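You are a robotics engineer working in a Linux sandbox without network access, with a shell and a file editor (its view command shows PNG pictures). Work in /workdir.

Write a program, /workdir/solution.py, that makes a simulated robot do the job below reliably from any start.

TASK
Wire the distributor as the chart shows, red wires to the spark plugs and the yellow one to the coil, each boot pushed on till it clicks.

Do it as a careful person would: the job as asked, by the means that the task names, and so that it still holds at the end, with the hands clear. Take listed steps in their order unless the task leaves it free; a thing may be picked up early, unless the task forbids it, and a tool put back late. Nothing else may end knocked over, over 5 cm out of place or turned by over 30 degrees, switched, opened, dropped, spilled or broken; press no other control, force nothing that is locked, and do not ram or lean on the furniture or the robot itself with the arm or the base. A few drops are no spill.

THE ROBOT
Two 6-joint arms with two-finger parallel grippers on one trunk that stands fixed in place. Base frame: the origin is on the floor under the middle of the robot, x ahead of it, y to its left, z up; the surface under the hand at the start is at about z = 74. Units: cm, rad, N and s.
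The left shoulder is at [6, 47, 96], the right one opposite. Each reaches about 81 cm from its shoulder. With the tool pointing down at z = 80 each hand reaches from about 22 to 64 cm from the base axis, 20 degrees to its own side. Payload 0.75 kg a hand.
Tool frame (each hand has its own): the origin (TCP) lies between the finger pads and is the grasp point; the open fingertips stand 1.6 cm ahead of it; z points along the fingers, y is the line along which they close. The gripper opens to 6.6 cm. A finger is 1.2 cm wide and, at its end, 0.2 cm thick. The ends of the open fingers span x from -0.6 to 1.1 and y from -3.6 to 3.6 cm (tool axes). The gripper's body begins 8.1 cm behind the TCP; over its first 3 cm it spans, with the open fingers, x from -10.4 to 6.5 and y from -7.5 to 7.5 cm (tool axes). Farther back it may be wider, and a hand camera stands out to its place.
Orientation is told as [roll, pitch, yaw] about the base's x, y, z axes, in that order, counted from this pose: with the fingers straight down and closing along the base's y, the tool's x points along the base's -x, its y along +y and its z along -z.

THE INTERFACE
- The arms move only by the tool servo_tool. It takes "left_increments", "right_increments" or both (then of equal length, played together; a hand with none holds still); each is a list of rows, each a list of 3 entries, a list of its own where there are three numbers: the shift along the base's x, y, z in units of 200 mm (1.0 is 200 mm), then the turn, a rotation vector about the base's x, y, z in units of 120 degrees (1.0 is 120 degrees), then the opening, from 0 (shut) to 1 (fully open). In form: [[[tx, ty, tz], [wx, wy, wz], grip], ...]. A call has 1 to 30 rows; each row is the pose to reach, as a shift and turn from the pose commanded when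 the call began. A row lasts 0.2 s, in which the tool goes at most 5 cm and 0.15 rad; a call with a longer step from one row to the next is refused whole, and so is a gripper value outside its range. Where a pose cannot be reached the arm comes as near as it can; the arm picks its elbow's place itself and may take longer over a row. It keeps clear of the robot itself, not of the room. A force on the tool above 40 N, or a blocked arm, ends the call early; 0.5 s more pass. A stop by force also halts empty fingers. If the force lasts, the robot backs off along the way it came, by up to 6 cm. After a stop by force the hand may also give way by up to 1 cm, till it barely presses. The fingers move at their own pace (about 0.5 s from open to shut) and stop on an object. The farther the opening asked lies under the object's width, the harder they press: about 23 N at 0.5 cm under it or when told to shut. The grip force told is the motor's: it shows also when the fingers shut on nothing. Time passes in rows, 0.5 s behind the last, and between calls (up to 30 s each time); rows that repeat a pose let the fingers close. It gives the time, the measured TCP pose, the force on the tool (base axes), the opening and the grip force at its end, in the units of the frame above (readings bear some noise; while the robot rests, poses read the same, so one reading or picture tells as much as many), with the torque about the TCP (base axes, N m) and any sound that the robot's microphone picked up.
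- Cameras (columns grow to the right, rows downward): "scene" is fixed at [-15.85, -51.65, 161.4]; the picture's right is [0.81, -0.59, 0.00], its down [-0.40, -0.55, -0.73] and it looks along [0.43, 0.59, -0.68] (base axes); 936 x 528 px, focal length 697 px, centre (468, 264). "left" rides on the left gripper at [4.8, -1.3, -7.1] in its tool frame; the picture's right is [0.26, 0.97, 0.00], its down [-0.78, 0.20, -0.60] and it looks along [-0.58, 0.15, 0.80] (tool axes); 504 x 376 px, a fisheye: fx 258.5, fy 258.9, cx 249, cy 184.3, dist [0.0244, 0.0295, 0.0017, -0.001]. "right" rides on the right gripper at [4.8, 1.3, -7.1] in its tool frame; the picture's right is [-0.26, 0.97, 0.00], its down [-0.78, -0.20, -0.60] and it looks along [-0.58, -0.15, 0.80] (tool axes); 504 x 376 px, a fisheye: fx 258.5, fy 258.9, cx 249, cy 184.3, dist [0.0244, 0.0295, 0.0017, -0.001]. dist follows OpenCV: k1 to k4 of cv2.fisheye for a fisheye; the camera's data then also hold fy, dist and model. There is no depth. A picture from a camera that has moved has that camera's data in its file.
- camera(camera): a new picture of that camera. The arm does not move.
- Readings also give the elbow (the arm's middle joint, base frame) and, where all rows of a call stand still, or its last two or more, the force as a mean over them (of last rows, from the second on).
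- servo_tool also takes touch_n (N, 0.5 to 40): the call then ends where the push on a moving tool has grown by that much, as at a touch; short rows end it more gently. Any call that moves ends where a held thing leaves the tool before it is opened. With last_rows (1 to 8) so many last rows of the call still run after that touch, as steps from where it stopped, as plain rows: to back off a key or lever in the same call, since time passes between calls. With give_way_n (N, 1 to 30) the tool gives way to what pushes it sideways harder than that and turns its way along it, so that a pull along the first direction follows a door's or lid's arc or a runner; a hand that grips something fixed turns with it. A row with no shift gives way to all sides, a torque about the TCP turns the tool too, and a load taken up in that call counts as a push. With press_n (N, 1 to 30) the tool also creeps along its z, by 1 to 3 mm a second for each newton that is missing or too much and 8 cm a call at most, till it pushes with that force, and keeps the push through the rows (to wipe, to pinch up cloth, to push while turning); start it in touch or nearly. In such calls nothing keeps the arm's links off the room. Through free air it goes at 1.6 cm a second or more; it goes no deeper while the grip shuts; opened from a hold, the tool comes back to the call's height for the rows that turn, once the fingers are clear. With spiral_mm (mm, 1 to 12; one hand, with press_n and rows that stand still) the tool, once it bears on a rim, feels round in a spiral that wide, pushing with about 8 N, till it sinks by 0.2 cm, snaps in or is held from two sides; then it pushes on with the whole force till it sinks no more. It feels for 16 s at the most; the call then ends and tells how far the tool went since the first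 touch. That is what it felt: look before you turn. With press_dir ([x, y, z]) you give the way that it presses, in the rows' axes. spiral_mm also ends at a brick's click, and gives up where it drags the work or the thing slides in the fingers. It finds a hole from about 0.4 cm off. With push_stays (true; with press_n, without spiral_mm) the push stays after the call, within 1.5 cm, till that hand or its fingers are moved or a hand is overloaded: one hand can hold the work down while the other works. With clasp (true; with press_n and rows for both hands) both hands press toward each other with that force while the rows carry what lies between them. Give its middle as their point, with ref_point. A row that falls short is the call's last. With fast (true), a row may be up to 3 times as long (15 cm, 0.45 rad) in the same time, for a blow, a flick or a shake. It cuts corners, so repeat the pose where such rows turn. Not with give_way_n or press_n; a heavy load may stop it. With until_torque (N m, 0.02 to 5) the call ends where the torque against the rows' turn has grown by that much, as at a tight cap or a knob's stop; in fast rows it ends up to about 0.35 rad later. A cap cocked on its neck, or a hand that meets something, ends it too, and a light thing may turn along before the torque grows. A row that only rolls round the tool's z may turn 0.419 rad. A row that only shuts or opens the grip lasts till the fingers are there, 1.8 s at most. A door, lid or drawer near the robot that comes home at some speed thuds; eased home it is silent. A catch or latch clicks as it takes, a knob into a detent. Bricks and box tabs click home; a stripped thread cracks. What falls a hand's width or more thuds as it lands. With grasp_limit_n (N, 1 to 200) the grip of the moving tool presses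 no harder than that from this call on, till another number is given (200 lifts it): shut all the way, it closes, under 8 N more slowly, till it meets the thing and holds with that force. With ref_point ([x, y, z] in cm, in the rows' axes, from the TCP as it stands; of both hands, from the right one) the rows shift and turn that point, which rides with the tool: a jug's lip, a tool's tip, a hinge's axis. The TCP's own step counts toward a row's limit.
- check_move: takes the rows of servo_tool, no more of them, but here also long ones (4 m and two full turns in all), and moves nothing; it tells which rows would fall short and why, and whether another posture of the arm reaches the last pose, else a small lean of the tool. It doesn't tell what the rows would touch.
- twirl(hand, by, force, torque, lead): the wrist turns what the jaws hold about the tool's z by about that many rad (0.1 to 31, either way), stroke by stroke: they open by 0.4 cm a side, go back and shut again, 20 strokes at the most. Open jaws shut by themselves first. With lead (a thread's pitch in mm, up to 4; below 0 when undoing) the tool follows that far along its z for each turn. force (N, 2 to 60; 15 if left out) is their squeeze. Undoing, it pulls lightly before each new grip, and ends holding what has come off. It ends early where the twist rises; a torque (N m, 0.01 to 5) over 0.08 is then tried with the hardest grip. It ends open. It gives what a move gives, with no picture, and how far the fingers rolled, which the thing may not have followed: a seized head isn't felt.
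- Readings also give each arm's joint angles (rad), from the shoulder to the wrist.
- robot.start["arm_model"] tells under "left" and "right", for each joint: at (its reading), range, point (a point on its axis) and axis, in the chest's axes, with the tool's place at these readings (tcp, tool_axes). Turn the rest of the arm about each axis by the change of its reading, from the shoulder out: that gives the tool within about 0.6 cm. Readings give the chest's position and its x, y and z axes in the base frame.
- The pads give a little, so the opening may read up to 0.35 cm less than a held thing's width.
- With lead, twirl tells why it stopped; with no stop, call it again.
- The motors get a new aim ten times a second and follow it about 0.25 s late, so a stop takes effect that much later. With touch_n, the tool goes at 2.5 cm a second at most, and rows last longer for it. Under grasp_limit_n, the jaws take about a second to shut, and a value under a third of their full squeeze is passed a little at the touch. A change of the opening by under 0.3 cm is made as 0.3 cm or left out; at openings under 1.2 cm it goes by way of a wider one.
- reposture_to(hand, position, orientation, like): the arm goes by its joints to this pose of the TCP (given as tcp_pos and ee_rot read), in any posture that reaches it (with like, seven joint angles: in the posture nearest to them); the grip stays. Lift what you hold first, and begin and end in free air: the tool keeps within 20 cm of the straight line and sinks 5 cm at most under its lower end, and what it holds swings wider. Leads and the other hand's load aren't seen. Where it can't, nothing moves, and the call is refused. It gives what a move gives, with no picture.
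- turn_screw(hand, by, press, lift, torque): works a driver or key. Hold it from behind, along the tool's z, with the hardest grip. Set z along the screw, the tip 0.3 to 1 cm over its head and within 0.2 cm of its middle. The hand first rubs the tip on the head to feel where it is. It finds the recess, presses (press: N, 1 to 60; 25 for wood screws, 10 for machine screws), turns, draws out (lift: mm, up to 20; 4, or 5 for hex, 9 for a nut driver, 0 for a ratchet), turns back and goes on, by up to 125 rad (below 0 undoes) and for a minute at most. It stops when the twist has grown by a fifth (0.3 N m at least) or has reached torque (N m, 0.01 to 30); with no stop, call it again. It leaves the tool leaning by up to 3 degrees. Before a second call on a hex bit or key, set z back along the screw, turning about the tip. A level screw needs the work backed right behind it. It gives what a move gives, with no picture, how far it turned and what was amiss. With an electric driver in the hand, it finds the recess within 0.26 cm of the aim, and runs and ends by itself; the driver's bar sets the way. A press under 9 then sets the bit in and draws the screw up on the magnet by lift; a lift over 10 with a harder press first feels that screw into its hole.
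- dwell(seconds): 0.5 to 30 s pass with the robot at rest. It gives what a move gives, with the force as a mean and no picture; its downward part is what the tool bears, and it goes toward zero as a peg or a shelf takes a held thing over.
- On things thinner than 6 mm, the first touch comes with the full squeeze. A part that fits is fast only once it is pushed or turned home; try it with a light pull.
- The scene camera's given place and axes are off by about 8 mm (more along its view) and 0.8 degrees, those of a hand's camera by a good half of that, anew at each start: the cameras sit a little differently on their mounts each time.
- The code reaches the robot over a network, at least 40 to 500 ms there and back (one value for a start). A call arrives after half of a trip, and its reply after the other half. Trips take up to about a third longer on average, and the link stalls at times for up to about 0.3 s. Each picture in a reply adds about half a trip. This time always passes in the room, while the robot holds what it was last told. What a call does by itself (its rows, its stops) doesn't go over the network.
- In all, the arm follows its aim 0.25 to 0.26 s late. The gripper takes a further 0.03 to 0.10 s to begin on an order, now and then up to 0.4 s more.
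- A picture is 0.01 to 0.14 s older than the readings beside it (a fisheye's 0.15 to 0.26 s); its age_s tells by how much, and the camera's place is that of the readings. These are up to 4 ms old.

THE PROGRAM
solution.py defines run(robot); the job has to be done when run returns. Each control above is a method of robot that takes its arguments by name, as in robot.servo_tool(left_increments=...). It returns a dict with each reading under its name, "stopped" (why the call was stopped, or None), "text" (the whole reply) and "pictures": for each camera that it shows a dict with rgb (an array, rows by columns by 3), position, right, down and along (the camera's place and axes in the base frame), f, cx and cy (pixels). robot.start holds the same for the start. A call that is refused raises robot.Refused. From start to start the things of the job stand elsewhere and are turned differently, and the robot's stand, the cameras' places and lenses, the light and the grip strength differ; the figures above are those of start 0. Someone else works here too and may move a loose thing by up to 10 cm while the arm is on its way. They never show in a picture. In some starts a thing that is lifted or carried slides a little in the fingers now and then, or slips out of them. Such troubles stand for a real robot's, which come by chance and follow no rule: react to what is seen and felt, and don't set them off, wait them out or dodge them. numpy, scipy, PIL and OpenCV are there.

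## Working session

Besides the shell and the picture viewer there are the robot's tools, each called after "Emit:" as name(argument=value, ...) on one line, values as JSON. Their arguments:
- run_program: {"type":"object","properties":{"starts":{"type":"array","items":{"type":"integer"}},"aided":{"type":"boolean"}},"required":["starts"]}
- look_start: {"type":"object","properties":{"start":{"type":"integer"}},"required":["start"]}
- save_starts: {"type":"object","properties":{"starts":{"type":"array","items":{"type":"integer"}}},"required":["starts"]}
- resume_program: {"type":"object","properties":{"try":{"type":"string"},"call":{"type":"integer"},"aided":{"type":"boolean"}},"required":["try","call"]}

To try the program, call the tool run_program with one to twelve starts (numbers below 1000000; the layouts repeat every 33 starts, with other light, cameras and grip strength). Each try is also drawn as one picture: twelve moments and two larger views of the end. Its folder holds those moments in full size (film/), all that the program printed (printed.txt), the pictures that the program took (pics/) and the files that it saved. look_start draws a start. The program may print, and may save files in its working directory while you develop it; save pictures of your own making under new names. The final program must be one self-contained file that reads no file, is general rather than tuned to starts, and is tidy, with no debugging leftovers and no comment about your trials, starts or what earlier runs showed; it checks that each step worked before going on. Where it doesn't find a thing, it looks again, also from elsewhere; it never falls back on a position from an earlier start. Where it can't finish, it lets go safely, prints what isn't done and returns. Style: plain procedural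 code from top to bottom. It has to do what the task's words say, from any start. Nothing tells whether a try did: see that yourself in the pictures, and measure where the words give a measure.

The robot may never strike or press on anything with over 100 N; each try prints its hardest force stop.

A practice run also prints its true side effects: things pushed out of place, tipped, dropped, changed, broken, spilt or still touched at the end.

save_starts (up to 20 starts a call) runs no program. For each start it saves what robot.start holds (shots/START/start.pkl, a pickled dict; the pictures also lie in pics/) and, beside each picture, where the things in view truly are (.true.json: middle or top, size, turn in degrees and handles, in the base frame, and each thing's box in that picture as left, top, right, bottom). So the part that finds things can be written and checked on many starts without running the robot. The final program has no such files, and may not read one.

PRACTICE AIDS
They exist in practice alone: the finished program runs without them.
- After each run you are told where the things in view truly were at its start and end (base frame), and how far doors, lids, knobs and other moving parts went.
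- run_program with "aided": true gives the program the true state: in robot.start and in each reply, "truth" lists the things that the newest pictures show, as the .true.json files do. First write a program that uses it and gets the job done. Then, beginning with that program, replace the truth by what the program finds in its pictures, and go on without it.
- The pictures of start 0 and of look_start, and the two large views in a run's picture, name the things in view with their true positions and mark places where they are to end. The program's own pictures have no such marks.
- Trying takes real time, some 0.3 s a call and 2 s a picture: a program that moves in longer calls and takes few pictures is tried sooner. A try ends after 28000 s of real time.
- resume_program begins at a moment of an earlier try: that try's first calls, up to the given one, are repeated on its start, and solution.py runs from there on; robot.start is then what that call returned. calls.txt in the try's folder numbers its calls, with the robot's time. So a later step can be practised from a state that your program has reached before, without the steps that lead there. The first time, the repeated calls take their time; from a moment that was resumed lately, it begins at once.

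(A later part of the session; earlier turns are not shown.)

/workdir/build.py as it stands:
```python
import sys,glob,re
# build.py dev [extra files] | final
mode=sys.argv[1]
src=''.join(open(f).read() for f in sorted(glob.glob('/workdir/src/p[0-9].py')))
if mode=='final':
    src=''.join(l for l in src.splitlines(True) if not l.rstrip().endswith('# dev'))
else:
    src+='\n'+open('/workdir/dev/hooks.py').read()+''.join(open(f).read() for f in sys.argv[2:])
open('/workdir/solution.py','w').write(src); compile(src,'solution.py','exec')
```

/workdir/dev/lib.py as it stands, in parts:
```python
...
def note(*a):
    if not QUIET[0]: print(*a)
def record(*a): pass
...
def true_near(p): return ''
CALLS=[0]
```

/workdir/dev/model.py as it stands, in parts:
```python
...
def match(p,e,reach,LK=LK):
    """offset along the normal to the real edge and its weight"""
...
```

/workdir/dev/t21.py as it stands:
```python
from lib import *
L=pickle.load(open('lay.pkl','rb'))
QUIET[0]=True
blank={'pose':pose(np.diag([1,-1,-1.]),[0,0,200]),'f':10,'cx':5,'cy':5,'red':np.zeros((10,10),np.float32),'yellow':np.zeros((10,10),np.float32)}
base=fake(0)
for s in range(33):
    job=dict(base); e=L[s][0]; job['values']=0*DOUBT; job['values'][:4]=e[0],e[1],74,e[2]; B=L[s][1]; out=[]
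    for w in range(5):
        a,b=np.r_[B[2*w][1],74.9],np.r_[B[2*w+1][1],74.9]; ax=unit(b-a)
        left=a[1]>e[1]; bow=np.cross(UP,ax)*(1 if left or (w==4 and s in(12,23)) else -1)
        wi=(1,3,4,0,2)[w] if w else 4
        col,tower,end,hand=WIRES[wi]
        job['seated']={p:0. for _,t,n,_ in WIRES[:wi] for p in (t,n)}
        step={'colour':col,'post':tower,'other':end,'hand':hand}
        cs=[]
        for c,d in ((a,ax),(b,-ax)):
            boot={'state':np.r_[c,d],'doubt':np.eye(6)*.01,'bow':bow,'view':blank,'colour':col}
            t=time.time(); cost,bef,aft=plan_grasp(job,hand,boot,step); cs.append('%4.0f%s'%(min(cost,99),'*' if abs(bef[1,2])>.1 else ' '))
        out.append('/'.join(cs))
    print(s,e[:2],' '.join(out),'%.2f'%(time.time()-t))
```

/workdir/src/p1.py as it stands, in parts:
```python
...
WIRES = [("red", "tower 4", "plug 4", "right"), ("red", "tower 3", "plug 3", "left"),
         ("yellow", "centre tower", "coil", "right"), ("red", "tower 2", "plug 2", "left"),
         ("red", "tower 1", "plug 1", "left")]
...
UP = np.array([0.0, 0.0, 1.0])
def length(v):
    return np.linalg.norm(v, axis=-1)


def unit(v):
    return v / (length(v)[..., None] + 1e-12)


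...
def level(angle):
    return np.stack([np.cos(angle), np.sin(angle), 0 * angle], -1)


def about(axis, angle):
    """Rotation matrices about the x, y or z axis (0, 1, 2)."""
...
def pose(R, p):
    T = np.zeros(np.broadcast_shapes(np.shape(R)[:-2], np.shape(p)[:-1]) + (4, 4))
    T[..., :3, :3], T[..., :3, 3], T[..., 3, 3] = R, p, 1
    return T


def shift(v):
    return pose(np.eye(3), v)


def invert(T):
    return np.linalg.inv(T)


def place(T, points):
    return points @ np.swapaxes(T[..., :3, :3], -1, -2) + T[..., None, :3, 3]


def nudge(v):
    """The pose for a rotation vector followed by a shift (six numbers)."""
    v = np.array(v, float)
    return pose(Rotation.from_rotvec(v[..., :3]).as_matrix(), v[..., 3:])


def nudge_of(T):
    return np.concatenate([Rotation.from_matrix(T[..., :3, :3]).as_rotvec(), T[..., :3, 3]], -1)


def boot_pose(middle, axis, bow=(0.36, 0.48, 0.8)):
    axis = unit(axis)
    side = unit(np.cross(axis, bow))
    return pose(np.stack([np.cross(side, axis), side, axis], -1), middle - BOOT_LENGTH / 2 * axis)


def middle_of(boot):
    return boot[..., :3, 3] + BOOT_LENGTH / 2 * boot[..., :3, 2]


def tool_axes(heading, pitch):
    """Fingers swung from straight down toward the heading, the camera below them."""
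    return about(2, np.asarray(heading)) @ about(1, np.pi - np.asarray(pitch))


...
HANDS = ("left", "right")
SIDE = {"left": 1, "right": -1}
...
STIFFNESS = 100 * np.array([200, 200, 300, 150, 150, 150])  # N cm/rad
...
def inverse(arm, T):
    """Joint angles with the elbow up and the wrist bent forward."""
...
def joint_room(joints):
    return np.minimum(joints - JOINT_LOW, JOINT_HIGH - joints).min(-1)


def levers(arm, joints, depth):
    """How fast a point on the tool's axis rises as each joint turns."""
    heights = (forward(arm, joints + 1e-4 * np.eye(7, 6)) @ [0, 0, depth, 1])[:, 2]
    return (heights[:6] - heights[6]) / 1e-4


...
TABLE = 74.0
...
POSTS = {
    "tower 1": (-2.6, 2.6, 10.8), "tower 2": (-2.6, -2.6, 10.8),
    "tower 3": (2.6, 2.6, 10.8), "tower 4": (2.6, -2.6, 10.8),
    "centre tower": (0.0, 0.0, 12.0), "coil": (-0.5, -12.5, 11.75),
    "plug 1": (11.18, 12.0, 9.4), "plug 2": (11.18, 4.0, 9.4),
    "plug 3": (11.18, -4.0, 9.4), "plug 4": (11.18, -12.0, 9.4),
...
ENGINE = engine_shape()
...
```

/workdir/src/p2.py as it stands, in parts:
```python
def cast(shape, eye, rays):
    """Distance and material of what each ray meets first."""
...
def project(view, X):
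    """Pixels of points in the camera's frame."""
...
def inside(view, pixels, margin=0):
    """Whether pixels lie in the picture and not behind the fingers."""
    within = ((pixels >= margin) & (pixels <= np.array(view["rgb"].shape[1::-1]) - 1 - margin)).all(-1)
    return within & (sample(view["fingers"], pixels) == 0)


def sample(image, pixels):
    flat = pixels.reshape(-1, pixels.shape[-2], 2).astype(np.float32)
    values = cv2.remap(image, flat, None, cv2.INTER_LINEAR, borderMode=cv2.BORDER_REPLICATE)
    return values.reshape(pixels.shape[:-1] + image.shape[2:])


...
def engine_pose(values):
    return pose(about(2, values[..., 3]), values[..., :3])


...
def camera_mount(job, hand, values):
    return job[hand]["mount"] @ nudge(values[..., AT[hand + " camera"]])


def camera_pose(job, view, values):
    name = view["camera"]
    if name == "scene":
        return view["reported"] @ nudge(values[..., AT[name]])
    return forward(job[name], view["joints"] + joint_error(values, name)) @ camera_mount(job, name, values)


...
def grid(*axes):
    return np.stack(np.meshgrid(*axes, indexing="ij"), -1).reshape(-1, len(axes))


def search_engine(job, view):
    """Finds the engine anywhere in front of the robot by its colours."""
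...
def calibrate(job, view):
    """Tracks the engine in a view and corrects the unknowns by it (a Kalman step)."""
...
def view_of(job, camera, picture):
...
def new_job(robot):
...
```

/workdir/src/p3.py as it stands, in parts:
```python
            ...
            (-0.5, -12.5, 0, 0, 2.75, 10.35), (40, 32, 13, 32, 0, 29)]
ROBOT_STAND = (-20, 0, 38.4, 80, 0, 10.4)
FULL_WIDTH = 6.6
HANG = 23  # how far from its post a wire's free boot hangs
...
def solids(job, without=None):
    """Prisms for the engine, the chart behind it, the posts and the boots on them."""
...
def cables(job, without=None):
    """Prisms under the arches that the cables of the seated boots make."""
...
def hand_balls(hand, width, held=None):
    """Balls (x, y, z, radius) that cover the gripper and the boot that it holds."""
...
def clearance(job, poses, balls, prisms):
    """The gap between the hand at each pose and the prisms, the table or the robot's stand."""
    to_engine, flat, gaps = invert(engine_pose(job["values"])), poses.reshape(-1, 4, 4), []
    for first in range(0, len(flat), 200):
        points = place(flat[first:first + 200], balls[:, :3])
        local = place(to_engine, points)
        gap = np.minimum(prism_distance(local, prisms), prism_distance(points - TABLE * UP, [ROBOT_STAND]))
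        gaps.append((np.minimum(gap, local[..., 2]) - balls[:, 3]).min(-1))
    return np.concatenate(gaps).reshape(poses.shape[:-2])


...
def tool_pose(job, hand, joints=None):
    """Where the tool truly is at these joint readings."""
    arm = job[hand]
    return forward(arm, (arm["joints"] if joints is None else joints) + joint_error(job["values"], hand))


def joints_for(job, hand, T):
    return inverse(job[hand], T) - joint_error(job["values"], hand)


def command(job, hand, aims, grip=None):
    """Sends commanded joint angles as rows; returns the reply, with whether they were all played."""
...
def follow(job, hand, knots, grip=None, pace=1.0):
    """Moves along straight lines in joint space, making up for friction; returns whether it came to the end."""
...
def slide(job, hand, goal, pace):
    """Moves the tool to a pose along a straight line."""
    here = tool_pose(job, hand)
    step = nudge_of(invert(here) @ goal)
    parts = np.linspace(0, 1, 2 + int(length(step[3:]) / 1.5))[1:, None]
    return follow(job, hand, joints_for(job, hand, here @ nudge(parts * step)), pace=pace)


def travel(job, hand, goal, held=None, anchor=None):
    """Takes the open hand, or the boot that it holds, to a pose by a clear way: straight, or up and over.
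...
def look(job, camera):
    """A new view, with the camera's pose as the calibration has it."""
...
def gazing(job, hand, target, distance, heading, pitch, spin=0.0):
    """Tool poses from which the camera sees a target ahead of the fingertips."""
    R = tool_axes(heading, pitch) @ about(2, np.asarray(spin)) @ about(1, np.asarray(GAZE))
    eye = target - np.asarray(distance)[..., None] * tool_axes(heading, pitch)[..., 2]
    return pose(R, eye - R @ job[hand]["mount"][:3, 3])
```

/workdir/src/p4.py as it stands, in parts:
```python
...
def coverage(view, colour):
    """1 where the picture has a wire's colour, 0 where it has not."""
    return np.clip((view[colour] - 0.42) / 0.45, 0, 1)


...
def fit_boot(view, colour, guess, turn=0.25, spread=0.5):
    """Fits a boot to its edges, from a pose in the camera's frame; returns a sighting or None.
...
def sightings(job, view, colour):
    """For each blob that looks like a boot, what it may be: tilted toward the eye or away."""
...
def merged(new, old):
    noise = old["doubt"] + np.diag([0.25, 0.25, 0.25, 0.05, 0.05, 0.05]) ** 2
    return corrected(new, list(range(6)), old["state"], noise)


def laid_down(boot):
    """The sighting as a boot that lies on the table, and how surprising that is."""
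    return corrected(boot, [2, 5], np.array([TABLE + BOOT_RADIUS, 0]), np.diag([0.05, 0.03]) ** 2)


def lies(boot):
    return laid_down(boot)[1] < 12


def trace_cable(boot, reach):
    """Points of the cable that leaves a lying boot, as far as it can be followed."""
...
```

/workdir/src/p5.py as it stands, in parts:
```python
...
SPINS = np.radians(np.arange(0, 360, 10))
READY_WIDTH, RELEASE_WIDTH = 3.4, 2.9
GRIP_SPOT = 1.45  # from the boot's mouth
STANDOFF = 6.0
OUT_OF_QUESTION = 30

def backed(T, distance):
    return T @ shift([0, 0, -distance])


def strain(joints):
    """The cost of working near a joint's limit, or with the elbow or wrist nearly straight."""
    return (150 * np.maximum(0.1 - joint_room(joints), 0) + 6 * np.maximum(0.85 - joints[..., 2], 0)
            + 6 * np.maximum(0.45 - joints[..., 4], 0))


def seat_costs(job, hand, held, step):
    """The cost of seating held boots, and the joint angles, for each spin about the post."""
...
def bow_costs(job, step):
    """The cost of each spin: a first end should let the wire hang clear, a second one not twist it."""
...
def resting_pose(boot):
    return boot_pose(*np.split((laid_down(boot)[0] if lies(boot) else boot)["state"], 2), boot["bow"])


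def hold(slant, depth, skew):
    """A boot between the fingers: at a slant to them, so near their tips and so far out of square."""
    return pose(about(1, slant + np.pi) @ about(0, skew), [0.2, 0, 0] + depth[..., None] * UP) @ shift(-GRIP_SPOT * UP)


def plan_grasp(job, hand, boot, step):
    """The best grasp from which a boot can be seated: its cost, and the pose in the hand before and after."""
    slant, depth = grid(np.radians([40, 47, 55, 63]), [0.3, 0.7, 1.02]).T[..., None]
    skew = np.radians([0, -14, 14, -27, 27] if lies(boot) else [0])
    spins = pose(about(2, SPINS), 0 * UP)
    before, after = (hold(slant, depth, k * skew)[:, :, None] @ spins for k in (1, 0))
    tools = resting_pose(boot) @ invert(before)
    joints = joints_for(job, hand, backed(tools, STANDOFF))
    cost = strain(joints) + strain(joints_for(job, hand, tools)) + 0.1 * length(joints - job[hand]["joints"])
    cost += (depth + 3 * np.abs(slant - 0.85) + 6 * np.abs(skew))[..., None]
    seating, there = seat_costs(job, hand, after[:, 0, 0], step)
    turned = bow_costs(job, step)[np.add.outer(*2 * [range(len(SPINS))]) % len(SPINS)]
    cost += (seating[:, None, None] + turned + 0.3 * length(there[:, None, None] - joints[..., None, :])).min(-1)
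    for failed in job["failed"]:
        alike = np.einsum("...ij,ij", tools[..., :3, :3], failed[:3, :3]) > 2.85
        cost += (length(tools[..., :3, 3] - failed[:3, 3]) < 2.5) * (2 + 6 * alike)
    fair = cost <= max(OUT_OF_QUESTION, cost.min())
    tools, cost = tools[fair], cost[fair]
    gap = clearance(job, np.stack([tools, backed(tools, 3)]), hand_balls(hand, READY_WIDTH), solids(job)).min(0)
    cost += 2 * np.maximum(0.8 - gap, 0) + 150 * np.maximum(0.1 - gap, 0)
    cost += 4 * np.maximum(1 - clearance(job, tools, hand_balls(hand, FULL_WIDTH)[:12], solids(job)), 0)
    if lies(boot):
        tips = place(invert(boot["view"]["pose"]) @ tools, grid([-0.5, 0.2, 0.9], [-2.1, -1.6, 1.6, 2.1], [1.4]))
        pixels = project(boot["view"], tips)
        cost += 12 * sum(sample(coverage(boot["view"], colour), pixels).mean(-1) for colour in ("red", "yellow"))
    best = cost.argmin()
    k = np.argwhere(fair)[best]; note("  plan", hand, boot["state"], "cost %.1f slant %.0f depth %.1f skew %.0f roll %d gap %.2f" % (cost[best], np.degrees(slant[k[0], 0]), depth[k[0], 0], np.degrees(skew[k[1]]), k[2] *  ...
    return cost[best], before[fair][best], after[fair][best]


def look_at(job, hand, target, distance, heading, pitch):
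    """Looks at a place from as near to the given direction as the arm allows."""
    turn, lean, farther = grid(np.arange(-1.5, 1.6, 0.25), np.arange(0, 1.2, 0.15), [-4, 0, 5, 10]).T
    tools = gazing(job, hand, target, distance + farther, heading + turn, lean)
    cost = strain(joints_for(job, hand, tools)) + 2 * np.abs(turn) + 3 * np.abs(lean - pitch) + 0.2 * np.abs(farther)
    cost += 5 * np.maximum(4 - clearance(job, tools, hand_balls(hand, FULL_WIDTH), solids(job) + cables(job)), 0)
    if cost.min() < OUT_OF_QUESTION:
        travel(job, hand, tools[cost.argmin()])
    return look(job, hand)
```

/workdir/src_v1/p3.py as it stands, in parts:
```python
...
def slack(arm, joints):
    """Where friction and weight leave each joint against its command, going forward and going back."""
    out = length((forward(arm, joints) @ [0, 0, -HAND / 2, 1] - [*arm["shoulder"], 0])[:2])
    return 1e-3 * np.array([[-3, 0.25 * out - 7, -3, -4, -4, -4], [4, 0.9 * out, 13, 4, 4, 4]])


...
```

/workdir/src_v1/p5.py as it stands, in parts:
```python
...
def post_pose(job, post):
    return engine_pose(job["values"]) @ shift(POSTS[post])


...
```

```bash
cd /workdir && cut -c1-400 runs/015*/notes.txt | sed 's/  */ /g' | head -60
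```

```text
left hand would fall short: row 12, 13, 14, 15, 16, 17, 18, 19, 20, 21, 22, 23, 24, 25, 26, 27, 28 (row 12: the arm would meet the robot's body; short by 0.4 cm and 0.0 rad; no clear posture reaches the last pose from here)
left 50 -0.47 way 0 [18.8 50. 75.9] the arm would meet the robot's body gap -0.11 ball 14 [17.54 46.55 74.97]
left 50 -0.75 way 0 [18. 50. 75.9] the arm would meet the robot's body gap -1.12 ball 14 [16.53 46.55 75.35]
left 50 -0.75 way 0 [19.2 50. 79. ] the arm would meet the robot's body gap 0.08 ball 14 [17.73 46.55 78.45]
left 50 -0.75 way 0 [19.2 50. 82. ] the arm would meet the robot's body gap 0.08 ball 14 [17.73 46.55 81.45]
left 50 0 way 0 [21.6 50. 82. ] the arm would meet the robot's body gap 2.38 ball 26 [20.51 45.94 84.4 ]
left 50 0 way 2 [14. 50. 91.] the arm would meet the robot's body gap 5.95 ball 12 [14.3 46.55 89.6 ]
left 50 -0.75 way 2 [14. 50. 91.] the arm would meet the robot's body gap 6.12 ball 12 [13.27 46.55 89.77]
left 35 -0.47 way 0 [18.4 35. 75.9] the arm would meet the robot's body gap -0.51 ball 14 [17.14 31.55 74.97]
left 35 -0.75 way 0 [18. 35. 75.9] the arm would meet the robot's body gap -1.12 ball 14 [16.53 31.55 75.35]
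left 35 -0.75 way 0 [19.2 35. 79. ] the arm would meet the robot's body gap 0.08 ball 14 [17.73 31.55 78.45]
left 35 -0.75 way 0 [19.2 35. 82. ] the arm would meet the robot's body gap 0.08 ball 14 [17.73 31.55 81.45]
left 35 0 way 0 [18.8 35. 82. ] the arm would meet the robot's body gap -0.15 ball 22 [17.82 31.23 82.8 ]
left 35 0 way 2 [14. 35. 87.] the arm would meet the robot's body gap 1.95 ball 12 [14.3 31.55 85.6 ]
left 35 -0.75 way 2 [14. 35. 87.] the arm would meet the robot's body gap 2.12 ball 12 [13.27 31.55 85.77]
left 20 -0.47 way 0 [18. 20. 75.9] the arm would meet the robot's body gap -0.91 ball 14 [16.74 16.55 74.97]
left 20 -0.75 way 0 [18. 20. 75.9] the arm would meet the robot's body gap -1.12 ball 14 [16.53 16.55 75.35]
left 20 -0.75 way 0 [19.2 20. 79. ] the arm would meet the robot's body gap 0.08 ball 14 [17.73 16.55 78.45]
left 20 -0.75 way 0 [19.2 20. 82. ] the arm would meet the robot's body gap 0.08 ball 14 [17.73 16.55 81.45]
left 20 0 way 0 [18.8 20. 82. ] the arm would meet the robot's body gap -0.15 ball 22 [17.82 16.23 82.8 ]
left 20 0 way 2 [14. 20. 84.6] the arm would meet the robot's body gap -0.45 ball 12 [14.3 16.55 83.2 ]
left 20 -0.75 way 2 [14. 20. 84.6] the arm would meet the robot's body gap -0.28 ball 12 [13.27 16.55 83.37]
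left 5 -0.47 way 0 [18. 5. 75.9] the arm would meet the robot's body gap -0.91 ball 14 [16.74 1.55 74.97]
left 5 -0.75 way 0 [18. 5. 75.9] the arm would meet the robot's body gap -1.12 ball 14 [16.53 1.55 75.35]
left 5 -0.75 way 0 [19.2 5. 79. ] the arm would meet the robot's body gap 0.08 ball 14 [17.73 1.55 78.45]
left 5 -0.75 way 0 [19.2 5. 82. ] the arm would meet the robot's body gap 0.08 ball 14 [17.73 1.55 81.45]
left 5 0 way 0 [18.8 5. 82. ] the arm would meet the robot's body gap -0.15 ball 22 [17.82 1.23 82.8 ]
left 5 0 way 2 [14. 5. 84.6] the arm would meet the robot's body gap -0.45 ball 12 [14.3 1.55 83.2 ]
left 5 -0.75 way 2 [14. 5. 84.6] the arm would meet the robot's body gap -0.28 ball 12 [13.27 1.55 83.37]
right -15 -0.47 way 0 [ 18. -15. 75.9] the arm would meet the robot's body gap -0.91 ball 14 [ 16.74 -18.45 74.97]
right -15 -0.75 way 0 [ 18. -15. 75.9] the arm would meet the robot's body gap -1.12 ball 14 [ 16.53 -18.45 75.35]
right -15 -0.75 way 0 [ 19.2 -15. 79. ] the arm would meet the robot's body gap 0.08 ball 14 [ 17.73 -18.45 78.45]
right -15 -0.75 way 0 [ 19.2 -15. 82. ] the arm would meet the robot's body gap 0.08 ball 14 [ 17.73 -18.45 81.45]
right -15 0 way 0 [ 18.8 -15. 82. ] the arm would meet the robot's body gap -0.15 ball 22 [ 17.82 -18.77 82.8 ]
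right -15 0 way 2 [ 14. -15. 84.6] the arm would meet the robot's body gap -0.45 ball 12 [ 14.3 -18.45 83.2 ]
right -15 -0.75 way 2 [ 14. -15. 84.6] the arm would meet the robot's body gap -0.28 ball 12 [ 13.27 -18.45 83.37]
right -35 -0.47 way 0 [ 18.4 -35. 75.9] the arm would meet the robot's body gap -0.51 ball 14 [ 17.14 -38.45 74.97]
right -35 -0.75 way 0 [ 18. -35. 75.9] the arm would meet the robot's body gap -1.12 ball 14 [ 16.53 -38.45 75.35]
right -35 -0.75 way 0 [ 19.2 -35. 79. ] the arm would meet the robot's body gap 0.08 ball 14 [ 17.73 -38.45 78.45]
right -35 -0.75 way 0 [ 19.2 -35. 82. ] the arm would meet the robot's body gap 0.08 ball 14 [ 17.73 -38.45 81.45]
right -35 0 way 0 [ 18.8 -35. 82. ] the arm would meet the robot's body gap -0.15 ball 22 [ 17.82 -38.77 82.8 ]
right -35 0 way 2 [ 14. -35. 87.] the arm would meet the robot's body gap 1.95 ball 12 [ 14.3 -38.45 85.6 ]
right -35 -0.75 way 2 [ 14. -35. 87.] the arm would meet the robot's body gap 2.12 ball 12 [ 13.27 -38.45 85.77]
cpu 0.12207617000000004 calls 2
```

```bash
cd /workdir && python - <<'EOF'
p=open('src/p3.py').read()
p=p.replace('ROBOT_STAND = (-20, 0, 38.4, 80, 0, 10.4)','ROBOT_STAND = [(-20, 0, 38, 80, 0, 10), (6, 47, 0, 0, 10.5, 16), (6, -47, 0, 0, 10.5, 16)]')
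p=p.replace('[ROBOT_STAND]','ROBOT_STAND').replace('/ 0.115','/ 0.1')
open('src/p3.py','w').write(p)
p=open('src/p5.py').read()
p=p.replace('OUT_OF_QUESTION = 30','GOOD_ENOUGH, OUT_OF_QUESTION = 13, 45')
p=p.replace('''def hold(slant, depth, skew):
    """A boot between the fingers: at a slant to them, so near their tips and so far out of square."""
    return pose(about(1, slant + np.pi) @ about(0, skew), [0.2, 0, 0] + depth[..., None] * UP) @ shift(-GRIP_SPOT * UP)
''','''def hold(slant, depth, skew, aside):
    """A boot between the fingers: at a slant to them, near their tips, out of square and off centre."""
    spot = np.stack(np.broadcast_arrays(0.2, aside, depth), -1)
    return pose(about(1, slant + np.pi) @ about(0, skew), spot) @ shift(-GRIP_SPOT * UP)
''')
p=p.replace('''    skew = np.radians([0, -14, 14, -27, 27] if lies(boot) else [0])
''','''    skew, aside = np.transpose(SQUEEZES if lies(boot) else SQUEEZES[:1])
''')
p=p.replace('hold(slant, depth, k * skew)','hold(slant, depth, k * skew, k * aside)').replace('6 * np.abs(skew))','6 * np.abs(skew) + 8 * np.abs(aside))')
p=p.replace('''STANDOFF = 6.0
''','''SQUEEZES = [(0, 0), (0, -0.45), (0, 0.45), (-0.24, 0), (0.24, 0), (-0.47, 0), (0.47, 0)]  # skew and offset
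STANDOFF = 6.0
''')
p=p.replace('150 * np.maximum(0.1 - gap, 0)','80 * np.maximum(0.1 - gap, 0)')
p=p.replace('skew %.0f roll','skew %.0f aside %.1f roll').replace('np.degrees(skew[k[1]]), k','np.degrees(skew[k[1]]), aside[k[1]], k')
p=p[:p.index('\n\ndef look_at')]
open('src/p5.py','w').write(p)
EOF
cat > src/p6.py <<'EOF'


# ------------------------------------------------------------------- actions

def rest_pose(hand):
    return pose(tool_axes(0, 0.2), [33, 47 * SIDE[hand], 108])


def park(job, hand):
    if length(tool_pose(job, hand)[:3, 3] - rest_pose(hand)[:3, 3]) > 5:
        travel(job, hand, rest_pose(hand))


def make_room(job, hand):
    park(job, "left" if hand == "right" else "right")


def look_at(job, hand, target, distance, heading, pitch):
    """Looks at a place from as near to the given direction as the arm allows."""
    turn, lean, farther = grid(np.arange(-1.5, 1.6, 0.25), np.arange(0, 1.2, 0.15), [-4, 0, 5, 10]).T
    tools = gazing(job, hand, target, distance + farther, heading + turn, lean)
    cost = strain(joints_for(job, hand, tools)) + 2 * np.abs(turn) + 3 * np.abs(lean - pitch) + 0.2 * np.abs(farther)
    cost += 5 * np.maximum(4 - clearance(job, tools, hand_balls(hand, FULL_WIDTH), solids(job) + cables(job)), 0)
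    make_room(job, hand)
    if cost.min() < OUT_OF_QUESTION:
        travel(job, hand, tools[cost.argmin()])
    return look(job, hand)


def set_grip(job, hand, width):
    command(job, hand, [job[hand]["aim"]] * 2, width / FULL_WIDTH)


def holding(job, hand):
    return job[hand]["grip"] == 0 and 1.25 < job[hand]["width"] < 2.1


def let_go(job, hand):
    set_grip(job, hand, RELEASE_WIDTH)
    slide(job, hand, backed(tool_pose(job, hand), STANDOFF), 0.6)


def free_boots(job, view, colour):
    """The boots in a view that are on no post, each as the list of what it may be."""
    eye = view["pose"][:3, 3]
    taken = np.array([middle_of(post_pose(job, post)) for post in job["seated"]]).reshape(-1, 3) - eye

    def free(offset):
        in_line = length(np.cross(taken, unit(offset))) < 1.4
        return not np.any(in_line & (np.abs(length(taken) / length(offset) - 1) < 0.25))

    return [fits for fits in sightings(job, view, colour) if free(fits[0]["state"][:3] - eye)]


def with_bow(job, fits, step):
    """Settles on what a blob is, and on the side to which its cable bows."""
    boot = min(fits, key=lambda s: laid_down(s)[1])
    if lies(boot):
        lying = laid_down(boot)[0]
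        trace = trace_cable(lying, 12)
        note("  trace", len(trace), trace[-1] - lying["state"][:3])  # dev
        return dict(boot, bow=(trace[-1] - lying["state"][:3]) * [1, 1, 0])
    boot = max(fits, key=lambda s: s["fit"] + 0.3 * s["state"][5])
    bow = middle_of(post_pose(job, step["other"])) - boot["state"][:3] if step["other"] in job["seated"] else -UP
    return dict(boot, bow=bow)


def see_again(job, hand, boot, step):
    """Looks at a boot anew; returns it (or None), and whether it is where it was."""
    blobs = free_boots(job, look(job, hand), boot["colour"])
    matches = [merged(s, boot) for fits in blobs for s in fits]
    if matches and min(surprise for _, surprise in matches) < 25:
        again, surprise = min(matches, key=lambda match: match[1] - 20 * match[0]["fit"])
        note("  again", again["state"], "surprise %.1f fit %.2f lying %.1f" % (surprise, again["fit"], laid_down(again)[1]), true_near(again["state"][:3]))  # dev
        return dict(again, bow=boot["bow"]), True
    near = [fits for fits in blobs if length(fits[0]["state"][:3] - boot["state"][:3]) < 3.2]
    note("  moved?", [(s["state"], round(x)) for s, x in matches], true_near(boot["state"][:3]))  # dev
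    if not near:
        return None, False
    again = with_bow(job, near[0], step)
    return dict(again, bow=boot["bow"]) if again["state"][3:] @ boot["state"][3:] > 0.9 else again, False


def boot_in_hand(job, hand, colour, held):
    """Measures how the boot sits between the fingers; returns that pose and how well it fits."""
    view = look(job, hand)
    to_camera, best = invert(camera_mount(job, hand, job["values"])), None
    grip = shift((held @ [0, 0, GRIP_SPOT, 1])[:3])
    for pivot, slip in ((0, 0), (0.35, 0), (-0.35, 0), (0, 0.9), (0, -0.9), (0.7, 0), (-0.7, 0)):
        guess = grip @ nudge([0, pivot, 0, 0, 0, 0]) @ invert(grip) @ held @ shift(slip * UP)
        boot = fit_boot(view, colour, to_camera @ guess, 0.15, 0.4)
        if boot and (best is None or boot["fit"] > best["fit"] + 0.05):
            best = boot
        if best and best["fit"] > 0.78:
            break
    if best is None:
        note("  held: not seen")  # dev
        return held, 0
    tool = view["pose"] @ to_camera
    held = invert(tool) @ boot_pose(best["state"][:3], best["state"][3:], (tool @ held)[:3, 0])
    note("  held mouth", held[:3, 3], "axis", held[:3, 2], "fit %.2f w %.2f" % (best["fit"], job[hand]["width"]), "world", best["state"], true_near(best["state"][:3]))  # dev
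    return held, best["fit"]


def grip_boot(job, hand, colour, held):
    """Shuts the fingers; returns the boot's pose in them if they hold its thick part, else None."""
    set_grip(job, hand, 0)
    if not holding(job, hand):
        return None
    held, fit = boot_in_hand(job, hand, colour, held)
    along = (0.2 - held[0, 3]) / held[0, 2]
    return held if fit > 0 and 0.5 < along < 2.7 and (held @ [0, 0, along, 1])[2] < 1.5 else None


def pick(job, hand, boot, step):
    """Homes in on a boot and grips it; returns its pose in the hand, or None."""
    make_room(job, hand)
    goal, steady, closer = None, False, 0
    for turn in range(10):
        if not steady or turn == 1:
            if closer:
                slide(job, hand, backed(tool_pose(job, hand), STANDOFF), 0.6)
            cost, before, after = plan_grasp(job, hand, boot, step)
            closer = 0
        goal = resting_pose(boot) @ invert(before)
        off = nudge_of(invert(tool_pose(job, hand)) @ goal)
        note("  off", off)  # dev
        if cost > OUT_OF_QUESTION:
            break
        if closer and length(off[:3]) < 0.15 and length(off[3:] / [0.35, 0.3, 0.15]) < 0.7 + 0.3 * closer:
            held = grip_boot(job, hand, boot["colour"], after)
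            if held is not None:
                return held
            break
        if turn and length(off[:3]) < 0.35 and length(off[3:5]) < 2.5 and off[5] < STANDOFF + 3:
            if not closer:
                set_grip(job, hand, READY_WIDTH)
            closer += 1
            arrived = slide(job, hand, goal, 0.5)
        else:
            closer, arrived = 0, travel(job, hand, backed(goal, STANDOFF))
        again, steady = see_again(job, hand, boot, step)
        if not arrived or (again is None and not closer):
            break
        boot, steady = again or boot, steady or again is None
    job["failed"].append(goal)
    if closer:
        let_go(job, hand)
    return None


def push_home(job, hand):
    """Pushes straight down in steps of some newtons, and eases off; returns whether it clicked."""
    arm = job[hand]
    here = tool_pose(job, hand)[:3, 3]  # dev
    step = -3 * levers(arm, arm["joints"], 0) / STIFFNESS
    for _ in range(10):
        reply = command(job, hand, [arm["aim"] + step])
        clicked = "snap" in reply["text"] or "click" in reply["text"]
        note("   push", tool_pose(job, hand)[:3, 3] - here, reply[hand + "_contact_force"], true_near(here))  # dev
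        if clicked or not reply["played"] or reply[hand + "_contact_force"][2] > 31:
            break
    command(job, hand, [arm["joints"] - slack(arm, arm["joints"]).mean(0)] * 2)
    return clicked


def seat(job, hand, held, step):
    """Carries a held boot to its post and pushes it on; returns whether it clicked."""
    post, planned, pushes, height = step["post"], None, 0, np.inf

    def over(height):
        return post_pose(job, post) @ pose(about(2, spin), height * UP) @ invert(held)

    for _ in range(24):
        if planned is None or (height > 2.1 and length(nudge_of(invert(planned) @ held) * [3, 3, 0, 1, 1, 1]) > 0.7):
            cost, joints = seat_costs(job, hand, held, step)
            cost += bow_costs(job, step) + 0.3 * length(joints - job[hand]["joints"])
            spin, planned, height = SPINS[cost.argmin()], held, 4.2
            note("  seat", post, "spin %.0f cost %.1f" % (np.degrees(spin), cost.min()), joints[cost.argmin()])  # dev
            if cost.min() > OUT_OF_QUESTION:
                return False
            travel(job, hand, over(height), held, step["other"])
        if not holding(job, hand):
            return False
        seen, fit = boot_in_hand(job, hand, step["colour"], held)
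        if fit > (0.5 if height > 3 else 0.7):
            held = seen
        boot = invert(post_pose(job, post)) @ tool_pose(job, hand) @ held
        aside, height, lean = length(boot[:2, 3]), boot[2, 3], length(boot[:2, 2])
        note("  over", boot[:3, 3], "lean", boot[:2, 2])  # dev
        if aside > 4:
            planned = None
            continue
        if height < 1.7 and aside < 0.3 and lean < 0.25:
            slide(job, hand, over(0.4), 0.3)
            if push_home(job, hand):
                job["seated"][post] = spin
                boot_in_hand(job, hand, step["colour"], held)  # dev
                return True
            pushes += 1
            goal = shift(3.2 * UP) @ tool_pose(job, hand)
        elif height < 2.0:
            goal = shift((2.6 - height) * UP) @ tool_pose(job, hand)
        elif aside > 0.7 or lean > 0.17:
            goal = over(3.4)
        else:
            goal = over(1.2 if height < 3 and aside < 0.2 else 2.5)
        height += goal[2, 3] - tool_pose(job, hand)[2, 3]
        slide(job, hand, goal, 0.4)
        if pushes == 3:
            break
    return False
EOF
cat > src/p7.py <<'EOF'


# ----------------------------------------------------------------------- job

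CALIBRATION_VIEWS = np.radians([(-15, 52, -30), (-90, 58, 90), (-45, 45, 120), (-90, 45, -60), (-120, 45, 120)])


def on_engine(job, x, y, z):
    return (engine_pose(job["values"]) @ [x, y, z, 1])[:3]


def find_engine(job):
    """Looks with the scene camera, then with the hands from high up, till the engine is found."""
    for camera, y in (("scene", 0), ("left", 12), ("right", 0), ("left", 0), ("right", 12)):
        if camera in HANDS:
            lookout = gazing(job, camera, np.array([42, y, 80]), 38, -0.5 * SIDE[camera], 0.3)
            follow(job, camera, inverse(job[camera], lookout))
        view = view_of(job, camera, job["robot"].camera(camera=camera)["pictures"][camera])
        search_engine(job, view)
        found = calibrate(job, view)
        note("engine", camera, found, job["values"][:4]); record(job, dict(view, pose=camera_pose(job, view, job["values"])))  # dev
        if camera in HANDS:
            follow(job, camera, inverse(job[camera], rest_pose(camera)))
        if found:
            return True
    return False


def calibrate_arm(job, hand):
    make_room(job, hand)
    for angles in CALIBRATION_VIEWS * [SIDE[hand], 1, SIDE[hand]]:
        T = gazing(job, hand, on_engine(job, 5, 0, 8), 26, *angles)
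        gap = clearance(job, T, hand_balls(hand, FULL_WIDTH), solids(job))
        if joint_room(joints_for(job, hand, T)) > 0 and gap > 2.5:
            travel(job, hand, T)
            look(job, hand)


def lookouts(job, step):
    """Places to look for a boot, the likeliest first, each with a heading and a pitch for the camera."""
    places, side, middle = [], SIDE[step["hand"]], job["values"][1]
    if step["other"] in job["seated"]:
        for turn in job["seated"][step["other"]] + np.array([0, 0.9, -0.9, 1.8, -1.8, 2.7, -2.7]):
            x, y, _ = POSTS[step["other"]] + HANG * level(turn)
            places.append((on_engine(job, x, y, 6), turn + np.pi, 0.3))
    else:
        for y in side * np.array([27, 41, 54, -27, -41]):
            places.append((np.array([36, middle + y, TABLE]), -np.sign(y) * np.pi / 2, 0.15))
    places[:0] = [(np.r_[point[:2], TABLE + 5], 0, 0.15) for point in job["lost"]]
    return places + [(on_engine(job, x, 0, 6), 0, 0.15) for x in (-8, 8, 24)]


def misgivings(job, boot, step):
    """The cost of taking a boot for a step; it is high if it may belong to another wire."""
    rivals = [sum(post in job["seated"] for post in ends) for colour, *ends, _ in WIRES
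              if colour == step["colour"] and step["post"] not in ends]
    middle, axis = np.split(boot["state"], 2)
    if step["other"] not in job["seated"]:
        return 0.1 * abs(middle[1] - job["values"][1]) + 100 * (1 in rivals and not lies(boot))
    reach = middle_of(post_pose(job, step["other"])) - middle
    cost = 10 * max(length(reach) - 30, 0)
    if 0 in rivals or 1 in rivals:
        cost += 100 * lies(boot) + 8 * (1 - unit(reach[:2]) @ unit(axis[:2]))
    return cost


def choose_boot(job, step):
    """Looks round for the boot to take next; returns the hand and the boot, or None."""
    best, lowest = None, OUT_OF_QUESTION
    for tried, (target, heading, pitch) in enumerate(lookouts(job, step)):
        looker = "left" if target[1] > 3 else "right"
        for fits in free_boots(job, look_at(job, looker, target, 32, heading, pitch), step["colour"]):
            boot = with_bow(job, fits, step)
            doubt = misgivings(job, boot, step)
            note("  option", boot["state"], "doubt %.1f" % doubt, "fit %.2f" % boot["fit"], "bow", boot["bow"], true_near(boot["state"][:3]))  # dev
            for hand in HANDS:
                if doubt < lowest and SIDE[hand] * boot["state"][1] > -20:
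                    cost = doubt + plan_grasp(job, hand, boot, step)[0] + 2 * (hand != looker)
                    if cost < lowest:
                        best, lowest = (hand, boot), cost
        if lowest < GOOD_ENOUGH + 8 * tried:
            break
    return best


def fit_end(job, step):
    """Finds, picks and seats one boot, trying again where that fails; returns whether it sits."""
    job["failed"], job["lost"], unseen = [], [], 0
    for _ in range(8):
        note("=== step", step["post"], "call", CALLS[0])  # dev
        choice = choose_boot(job, step)
        if choice is None:
            unseen += 1
            if unseen == 2:
                break
            continue
        hand, boot = choice
        held = pick(job, hand, boot, step)
        if held is None:
            continue
        origin = tool_pose(job, hand)
        seated = seat(job, hand, held, step)
        if not seated and holding(job, hand):
            job["failed"].append(origin)
            travel(job, hand, shift(0.6 * UP) @ origin, held, step["other"])
        if not holding(job, hand):
            job["lost"] = [tool_pose(job, hand)[:3, 3]]
        let_go(job, hand)
        note("=== result", step["post"], seated, "lost" * len(job["lost"]))  # dev
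        look(job, "scene")  # dev
        if seated:
            return True
    return False


def check_boots(job):
    """Looks at the engine from both sides, and forgets the boots that are seen to be off their posts."""
    shares = {post: [] for post in job["seated"]}
    for hand in HANDS:
        view = look_at(job, hand, on_engine(job, 5, 0, 13), 28, -0.8 * SIDE[hand], 0.75)
        eye = invert(engine_pose(job["values"])) @ view["pose"]
        cover = np.maximum(coverage(view, "red"), coverage(view, "yellow"))
        for post in shares:
            points = POSTS[post] + np.outer([2.2, 2.6, 3.0], UP)
            offsets, pixels = points - eye[:3, 3], project(view, place(invert(eye), points))
            in_sight = cast(ENGINE, eye[:3, 3], unit(offsets))[0] > length(offsets) - 1
            if view["tracked"] and in_sight.all() and inside(view, pixels, 8).all():
                shares[post].append(sample(cover, pixels).mean())
    note("=== check", {k: np.array(v) for k, v in shares.items()})  # dev
    for post, seen in shares.items():
        if seen and np.mean(seen) < 0.55:
            del job["seated"][post]


def wire_up(job):
    for hand in HANDS:
        follow(job, hand, inverse(job[hand], rest_pose(hand)), 1.0)
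    if not find_engine(job):
        print("The engine was not found.")
        return
    for hand in HANDS:
        calibrate_arm(job, hand)
    for _ in range(ROUNDS):
        for colour, tower, end, hand in WIRES:
            for post, other in ((tower, end), (end, tower)):
                step = {"colour": colour, "post": post, "other": other, "hand": hand}
                if post not in job["seated"] and not fit_end(job, step):
                    break
        check_boots(job)
        if len(job["seated"]) == len(POSTS):
            break
    for hand in HANDS:
        park(job, hand)


def run(robot):
    job = new_job(robot)
    wire_up(job)
    for post in POSTS:
        if post not in job["seated"]:
            print("Not done: no boot on the", post)
ROUNDS = 1  # dev
EOF
python build.py dev && cd dev && python t21.py | awk '{m=0; print}' | sed -n '1,33p' | grep -E "^(5|15|18|23|25|28) "
```

```text
5 [30.4  9.4]    3 /  16*    4 /  12     3 /  13*    9*/  62     3 /  13* 0.09
15 [41.  0.]    3 /  15*    3 /  12     3 /  12    21*/  99     3 /  17* 0.06
18 [31.6 10.6]    3 /  15*    4 /  13     3 /  13    29*/  92     3 /  12  0.08
23 [29.8  4.6]    3 /  21*    4 /  13     3 /  12    65 /  13*   10 /   8* 0.07
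25 [33.8 16.6]   30*/  50*    4 /  15*    3 /  33     6 /  27*    4 /  16  0.07
28 [32.4 -0.6]    4 /  15*    4 /  12     3 /  11     8*/  15*    3 /  12  0.09
```

Emit:
run_program(starts=[0,2,12,32], aided=true)

```text
start 0: the program crashed; ended at 185 s after 86 calls; force stops 0; side effects: ign wire4 b is still touched; picture: runs/016_start0/film.png
truly, at the start (base frame, cm): red plug wire middle [40.1, 42.0, 74.4]; red boot middle [25.4, 38.8, 74.9], turned -87.0 degrees; red boot middle [55.1, 40.3, 74.9], turned -87.0 degrees; red plug wire middle [39.0, 47.4, 74.4]; red boot middle [24.4, 43.7, 74.9], turned -85.0 degrees; red boot middle [54.1, 46.2, 74.9], turned -85.0 degrees; red plug wire middle [35.9, 53.3, 74.4]; red boot middle [21.3, 49.6, 74.9], turned -85.0 degrees; red boot middle [51.0, 52.2, 74.9], turned -85.0 degrees; red plug wire middle [48.5, -12.7, 75.0]; red boot middle [33.6, -14.8, 74.9], turned -74.0 degrees; red boot middle [62.3, -6.6, 74.9], turned -75.0 degrees; yellow coil wire middle [41.5, -17.2, 74.4]; yellow boot middle [26.5, -18.5, 74.9], turned -76.0 degrees; yellow boot middle [55.3, -11.2, 74.9], turned -76.0 degrees; wiring chart middle [71.9, 42.2, 87.3], turned -88.0 degrees
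truly, at the end (base frame, cm): red plug wire middle [40.1, 42.0, 74.4]; red boot middle [25.4, 38.8, 74.9], turned -87.0 degrees; red plug wire middle [39.0, 47.4, 74.4]; red boot middle [24.4, 43.7, 74.9], turned -85.0 degrees; red boot middle [54.1, 46.2, 74.9], turned -85.0 degrees; red plug wire middle [35.9, 53.3, 74.4]; red boot middle [21.3, 49.6, 74.9], turned -85.0 degrees; red boot middle [51.0, 52.2, 74.9], turned -85.0 degrees; red plug wire middle [38.3, 6.5, 94.1]; red boot middle [34.1, 12.4, 86.9], turned -73.0 degrees; red boot middle [42.7, 3.0, 85.5], turned 105.0 degrees; yellow coil wire middle [41.5, -17.2, 74.4]; yellow boot middle [26.5, -18.5, 74.9], turned -76.0 degrees; yellow boot middle [55.3, -11.2, 74.9], turned -76.0 degrees
Traceback (most recent call last):
  File "solution.py", line 1376, in run
    try: fn(Spy(robot))
         ~~^^^^^^^^^^^^
  File "solution.py", line 1350, in run
    wire_up(job)
    ~~~~~~~^^^^^
  File "solution.py", line 1339, in wire_up
    if post not in job["seated"] and not fit_end(job, step):
                                         ~~~~~~~^^^^^^^^^^^
  File "solution.py", line 1294, in fit_end
    seated = seat(job, hand, held, step)
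  File "solution.py", line 1176, in seat
    if push_home(job, hand):
       ~~~~~~~~~^^^^^^^^^^^
  File "solution.py", line 1143, in push_home
    command(job, hand, [arm["joints"] - slack(arm, arm["joints"]).mean(0)] * 2)
    ~~~~~~~^^^^^^^^^^^^^^^^^^^^^^^^^^^^^^^^^^^^^^^^^^^^^^^^^^^^^^^^^^^^^^^^^^^^
  File "solution.py", line 662, in command
    reply = job["robot"].servo_tool(**{hand + "_increments": rows})
  File "solution.py", line 1368, in f
    r=getattr(s.rb,n)(**k); CALLS[0]+=1
Refused: row 1 steps farther than a row can; nothing moved

start 2: the program crashed; ended at 165 s after 61 calls; force stops 0; side effects: ign wire4 a is still touched; picture: runs/016_start2/film.png
truly, at the start (base frame, cm): red plug wire middle [40.3, 31.5, 74.4]; red boot middle [25.7, 27.6, 74.9], turned -84.0 degrees; red boot middle [55.4, 30.9, 74.9], turned -83.0 degrees; red plug wire middle [41.1, 38.5, 74.4]; red boot middle [27.1, 32.7, 74.9], turned -77.0 degrees; red boot middle [56.1, 39.5, 74.9], turned -77.0 degrees; red plug wire middle [42.7, 45.5, 74.4]; red boot middle [28.0, 42.4, 74.9], turned -87.0 degrees; red boot middle [57.8, 43.8, 74.9], turned -87.0 degrees; red plug wire middle [48.6, -12.5, 74.4]; red boot middle [33.5, -11.3, 74.9], turned -85.0 degrees; red boot middle [63.2, -8.7, 74.9], turned -85.0 degrees; yellow coil wire middle [40.6, -23.2, 74.4]; yellow boot middle [26.7, -17.2, 74.9], turned -104.0 degrees; yellow boot middle [55.6, -24.4, 74.9], turned -104.0 degrees; wiring chart middle [74.0, 40.3, 87.3], turned -84.0 degrees
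truly, at the end (base frame, cm): red plug wire middle [40.3, 31.5, 74.4]; red boot middle [25.7, 27.6, 74.9], turned -84.0 degrees; red plug wire middle [41.1, 38.5, 74.4]; red boot middle [27.1, 32.7, 74.9], turned -77.0 degrees; red plug wire middle [42.7, 45.5, 74.4]; red boot middle [28.0, 42.4, 74.9], turned -87.0 degrees; red boot middle [57.8, 43.8, 74.9], turned -87.0 degrees; red plug wire middle [39.9, -3.5, 88.5]; red boot middle [39.1, 7.4, 86.9], turned -95.0 degrees; red boot middle [40.5, -16.2, 80.2], turned 99.0 degrees; yellow coil wire middle [40.6, -23.2, 74.4]; yellow boot middle [26.7, -17.2, 74.9], turned -104.0 degrees; yellow boot middle [55.6, -24.4, 74.9], turned -104.0 degrees
Traceback (most recent call last):
  File "solution.py", line 1376, in run
    try: fn(Spy(robot))
         ~~^^^^^^^^^^^^
  File "solution.py", line 1350, in run
    wire_up(job)
    ~~~~~~~^^^^^
  File "solution.py", line 1339, in wire_up
    if post not in job["seated"] and not fit_end(job, step):
                                         ~~~~~~~^^^^^^^^^^^
  File "solution.py", line 1294, in fit_end
    seated = seat(job, hand, held, step)
  File "solution.py", line 1176, in seat
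    if push_home(job, hand):
       ~~~~~~~~~^^^^^^^^^^^
  File "solution.py", line 1143, in push_home
    command(job, hand, [arm["joints"] - slack(arm, arm["joints"]).mean(0)] * 2)
    ~~~~~~~^^^^^^^^^^^^^^^^^^^^^^^^^^^^^^^^^^^^^^^^^^^^^^^^^^^^^^^^^^^^^^^^^^^^
  File "solution.py", line 662, in command
    reply = job["robot"].servo_tool(**{hand + "_increments": rows})
  File "solution.py", line 1368, in f
    r=getattr(s.rb,n)(**k); CALLS[0]+=1
Refused: row 1 steps farther than a row can; nothing moved

start 12: the program crashed; ended at 154 s after 62 calls; force stops 0; side effects: ign wire4 a is still touched; picture: runs/016_start12/film.png
truly, at the start (base frame, cm): red plug wire middle [42.0, 29.6, 74.4]; red boot middle [26.9, 28.4, 74.9], turned -95.0 degrees; red boot middle [56.6, 26.1, 74.9], turned -95.0 degrees; red plug wire middle [42.4, 37.1, 74.4]; red boot middle [27.4, 35.1, 74.9], turned -92.0 degrees; red boot middle [57.2, 34.2, 74.9], turned -92.0 degrees; red plug wire middle [40.9, 46.9, 74.4]; red boot middle [26.4, 42.6, 74.9], turned -83.0 degrees; red boot middle [56.0, 46.5, 74.9], turned -83.0 degrees; red plug wire middle [54.6, -22.0, 74.4]; red boot middle [40.0, -18.5, 74.9], turned -95.0 degrees; red boot middle [69.5, -20.1, 74.9], turned -91.0 degrees; yellow coil wire middle [48.5, -32.0, 74.8]; yellow boot middle [33.4, -33.1, 74.9], turned 85.0 degrees; yellow boot middle [63.2, -35.8, 74.9], turned 85.0 degrees
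truly, at the end (base frame, cm): red plug wire middle [42.0, 29.6, 74.4]; red boot middle [26.9, 28.4, 74.9], turned -95.0 degrees; red boot middle [56.6, 26.1, 74.9], turned -95.0 degrees; red plug wire middle [42.4, 37.1, 74.4]; red boot middle [27.4, 35.1, 74.9], turned -92.0 degrees; red boot middle [57.2, 34.2, 74.9], turned -92.0 degrees; red plug wire middle [40.9, 46.9, 74.4]; red boot middle [26.4, 42.6, 74.9], turned -83.0 degrees; red boot middle [56.0, 46.5, 74.9], turned -83.0 degrees; red plug wire middle [45.3, -6.7, 88.3]; red boot middle [39.1, 2.4, 86.9], turned -83.0 degrees; red boot middle [53.1, -16.2, 79.5], turned 157.0 degrees; yellow coil wire middle [48.5, -32.0, 74.8]; yellow boot middle [33.4, -33.1, 74.9], turned 85.0 degrees; yellow boot middle [63.2, -35.8, 74.9], turned 85.0 degrees
Traceback (most recent call last):
  File "solution.py", line 1376, in run
    try: fn(Spy(robot))
         ~~^^^^^^^^^^^^
  File "solution.py", line 1350, in run
    wire_up(job)
    ~~~~~~~^^^^^
  File "solution.py", line 1339, in wire_up
    if post not in job["seated"] and not fit_end(job, step):
                                         ~~~~~~~^^^^^^^^^^^
  File "solution.py", line 1294, in fit_end
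    seated = seat(job, hand, held, step)
  File "solution.py", line 1176, in seat
    if push_home(job, hand):
       ~~~~~~~~~^^^^^^^^^^^
  File "solution.py", line 1143, in push_home
    command(job, hand, [arm["joints"] - slack(arm, arm["joints"]).mean(0)] * 2)
    ~~~~~~~^^^^^^^^^^^^^^^^^^^^^^^^^^^^^^^^^^^^^^^^^^^^^^^^^^^^^^^^^^^^^^^^^^^^
  File "solution.py", line 662, in command
    reply = job["robot"].servo_tool(**{hand + "_increments": rows})
  File "solution.py", line 1368, in f
    r=getattr(s.rb,n)(**k); CALLS[0]+=1
Refused: row 1 steps farther than a row can; nothing moved

start 32: the program ran to its end; ended at 1089 s after 472 calls; force stops 2, the hardest at 40 N; side effects: none; picture: runs/016_start32/film.png
truly, at the start (base frame, cm): red plug wire middle [48.2, 23.7, 74.4]; red boot middle [33.2, 22.4, 74.9], turned -94.0 degrees; red boot middle [62.9, 20.2, 74.9], turned -94.0 degrees; red plug wire middle [40.1, 25.5, 75.2]; red boot middle [26.3, 19.7, 75.1], turned -81.0 degrees; red boot middle [55.2, 26.8, 75.0], turned -77.0 degrees; red plug wire middle [50.3, 40.5, 74.4]; red boot middle [35.5, 43.4, 74.9], turned -110.0 degrees; red boot middle [63.4, 33.1, 74.9], turned -110.0 degrees; red plug wire middle [48.2, -25.9, 74.4]; red boot middle [33.4, -22.7, 74.9], turned -93.0 degrees; red boot middle [63.2, -24.1, 74.9], turned -93.0 degrees; yellow coil wire middle [50.9, -32.5, 74.4]; yellow boot middle [35.8, -31.4, 74.9], turned -85.0 degrees; yellow boot middle [65.5, -28.7, 74.9], turned -85.0 degrees
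truly, at the end (base frame, cm): red plug wire middle [57.8, 8.0, 87.2]; red boot middle [47.7, 4.0, 85.5], turned -167.0 degrees; red boot middle [68.3, 14.3, 78.7], turned 47.0 degrees; red plug wire middle [32.6, -0.7, 88.0]; red boot middle [28.7, 0.4, 76.2], turned -160.0 degrees; red boot middle [33.9, 2.6, 86.9], turned 126.0 degrees; red plug wire middle [36.1, -0.1, 95.4]; red boot middle [39.0, 2.3, 87.0], turned -103.0 degrees; red boot middle [33.7, -2.8, 87.0], turned -153.0 degrees; red plug wire middle [48.9, -8.8, 89.2]; red boot middle [39.2, -2.6, 86.9], turned -71.0 degrees; red boot middle [60.9, -14.3, 81.9], turned -166.0 degrees; yellow coil wire middle [35.9, -6.4, 96.1]; yellow boot middle [36.6, 0.2, 88.2], turned -92.0 degrees; yellow boot middle [36.0, -12.6, 87.9], turned 112.0 degrees
Not done: no boot on the plug 1
Not done: no boot on the plug 3
Not done: no boot on the plug 4
```

```bash
cd /workdir; grep -E "===|engine|TEXT" runs/016_start32/notes.txt | grep -v "snap" | cut -c1-150 | head -70
```

```text
engine scene False [37.4  26.2  74.   -0.39]
engine left True [37.77 -0.81 74.    0.07]
=== step tower 4 call 37
=== result tower 4 True 
=== step plug 4 call 65
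=== step plug 4 call 81
=== step tower 3 call 97
=== result tower 3 True 
=== step plug 3 call 130
=== step plug 3 call 138
=== step plug 3 call 146
=== step plug 3 call 155
=== step plug 3 call 164
=== step plug 3 call 173
=== step plug 3 call 182
=== step plug 3 call 190
=== step centre tower call 198
=== result centre tower True 
=== step coil call 225
=== result coil True 
=== step tower 2 call 249
=== result tower 2 True 
=== step plug 2 call 288
   TEXT 289 left joints allow a turn about the tool's z of: [3.491, -2.443] | stops so far: 1, the hardest at 40 N | stopped in row 15 (left hand): th
   TEXT 291 left joints allow a turn about the tool's z of: [3.142, -2.793] | stops so far: 2, the hardest at 40 N | stopped in row 6 (left hand): the
=== step plug 2 call 294
=== result plug 2 True 
=== step tower 1 call 331
=== result tower 1 True 
=== step plug 1 call 360
=== step plug 1 call 376
=== step plug 1 call 392
=== step plug 1 call 408
=== step plug 1 call 414
=== step plug 1 call 430
=== step plug 1 call 440
=== step plug 1 call 456
=== check {'tower 4': array([0.99, 1.  ], dtype=float32), 'tower 3': array([1., 1.], dtype=float32), 'centre tower': array([1., 1.], dtype=float32), '
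```

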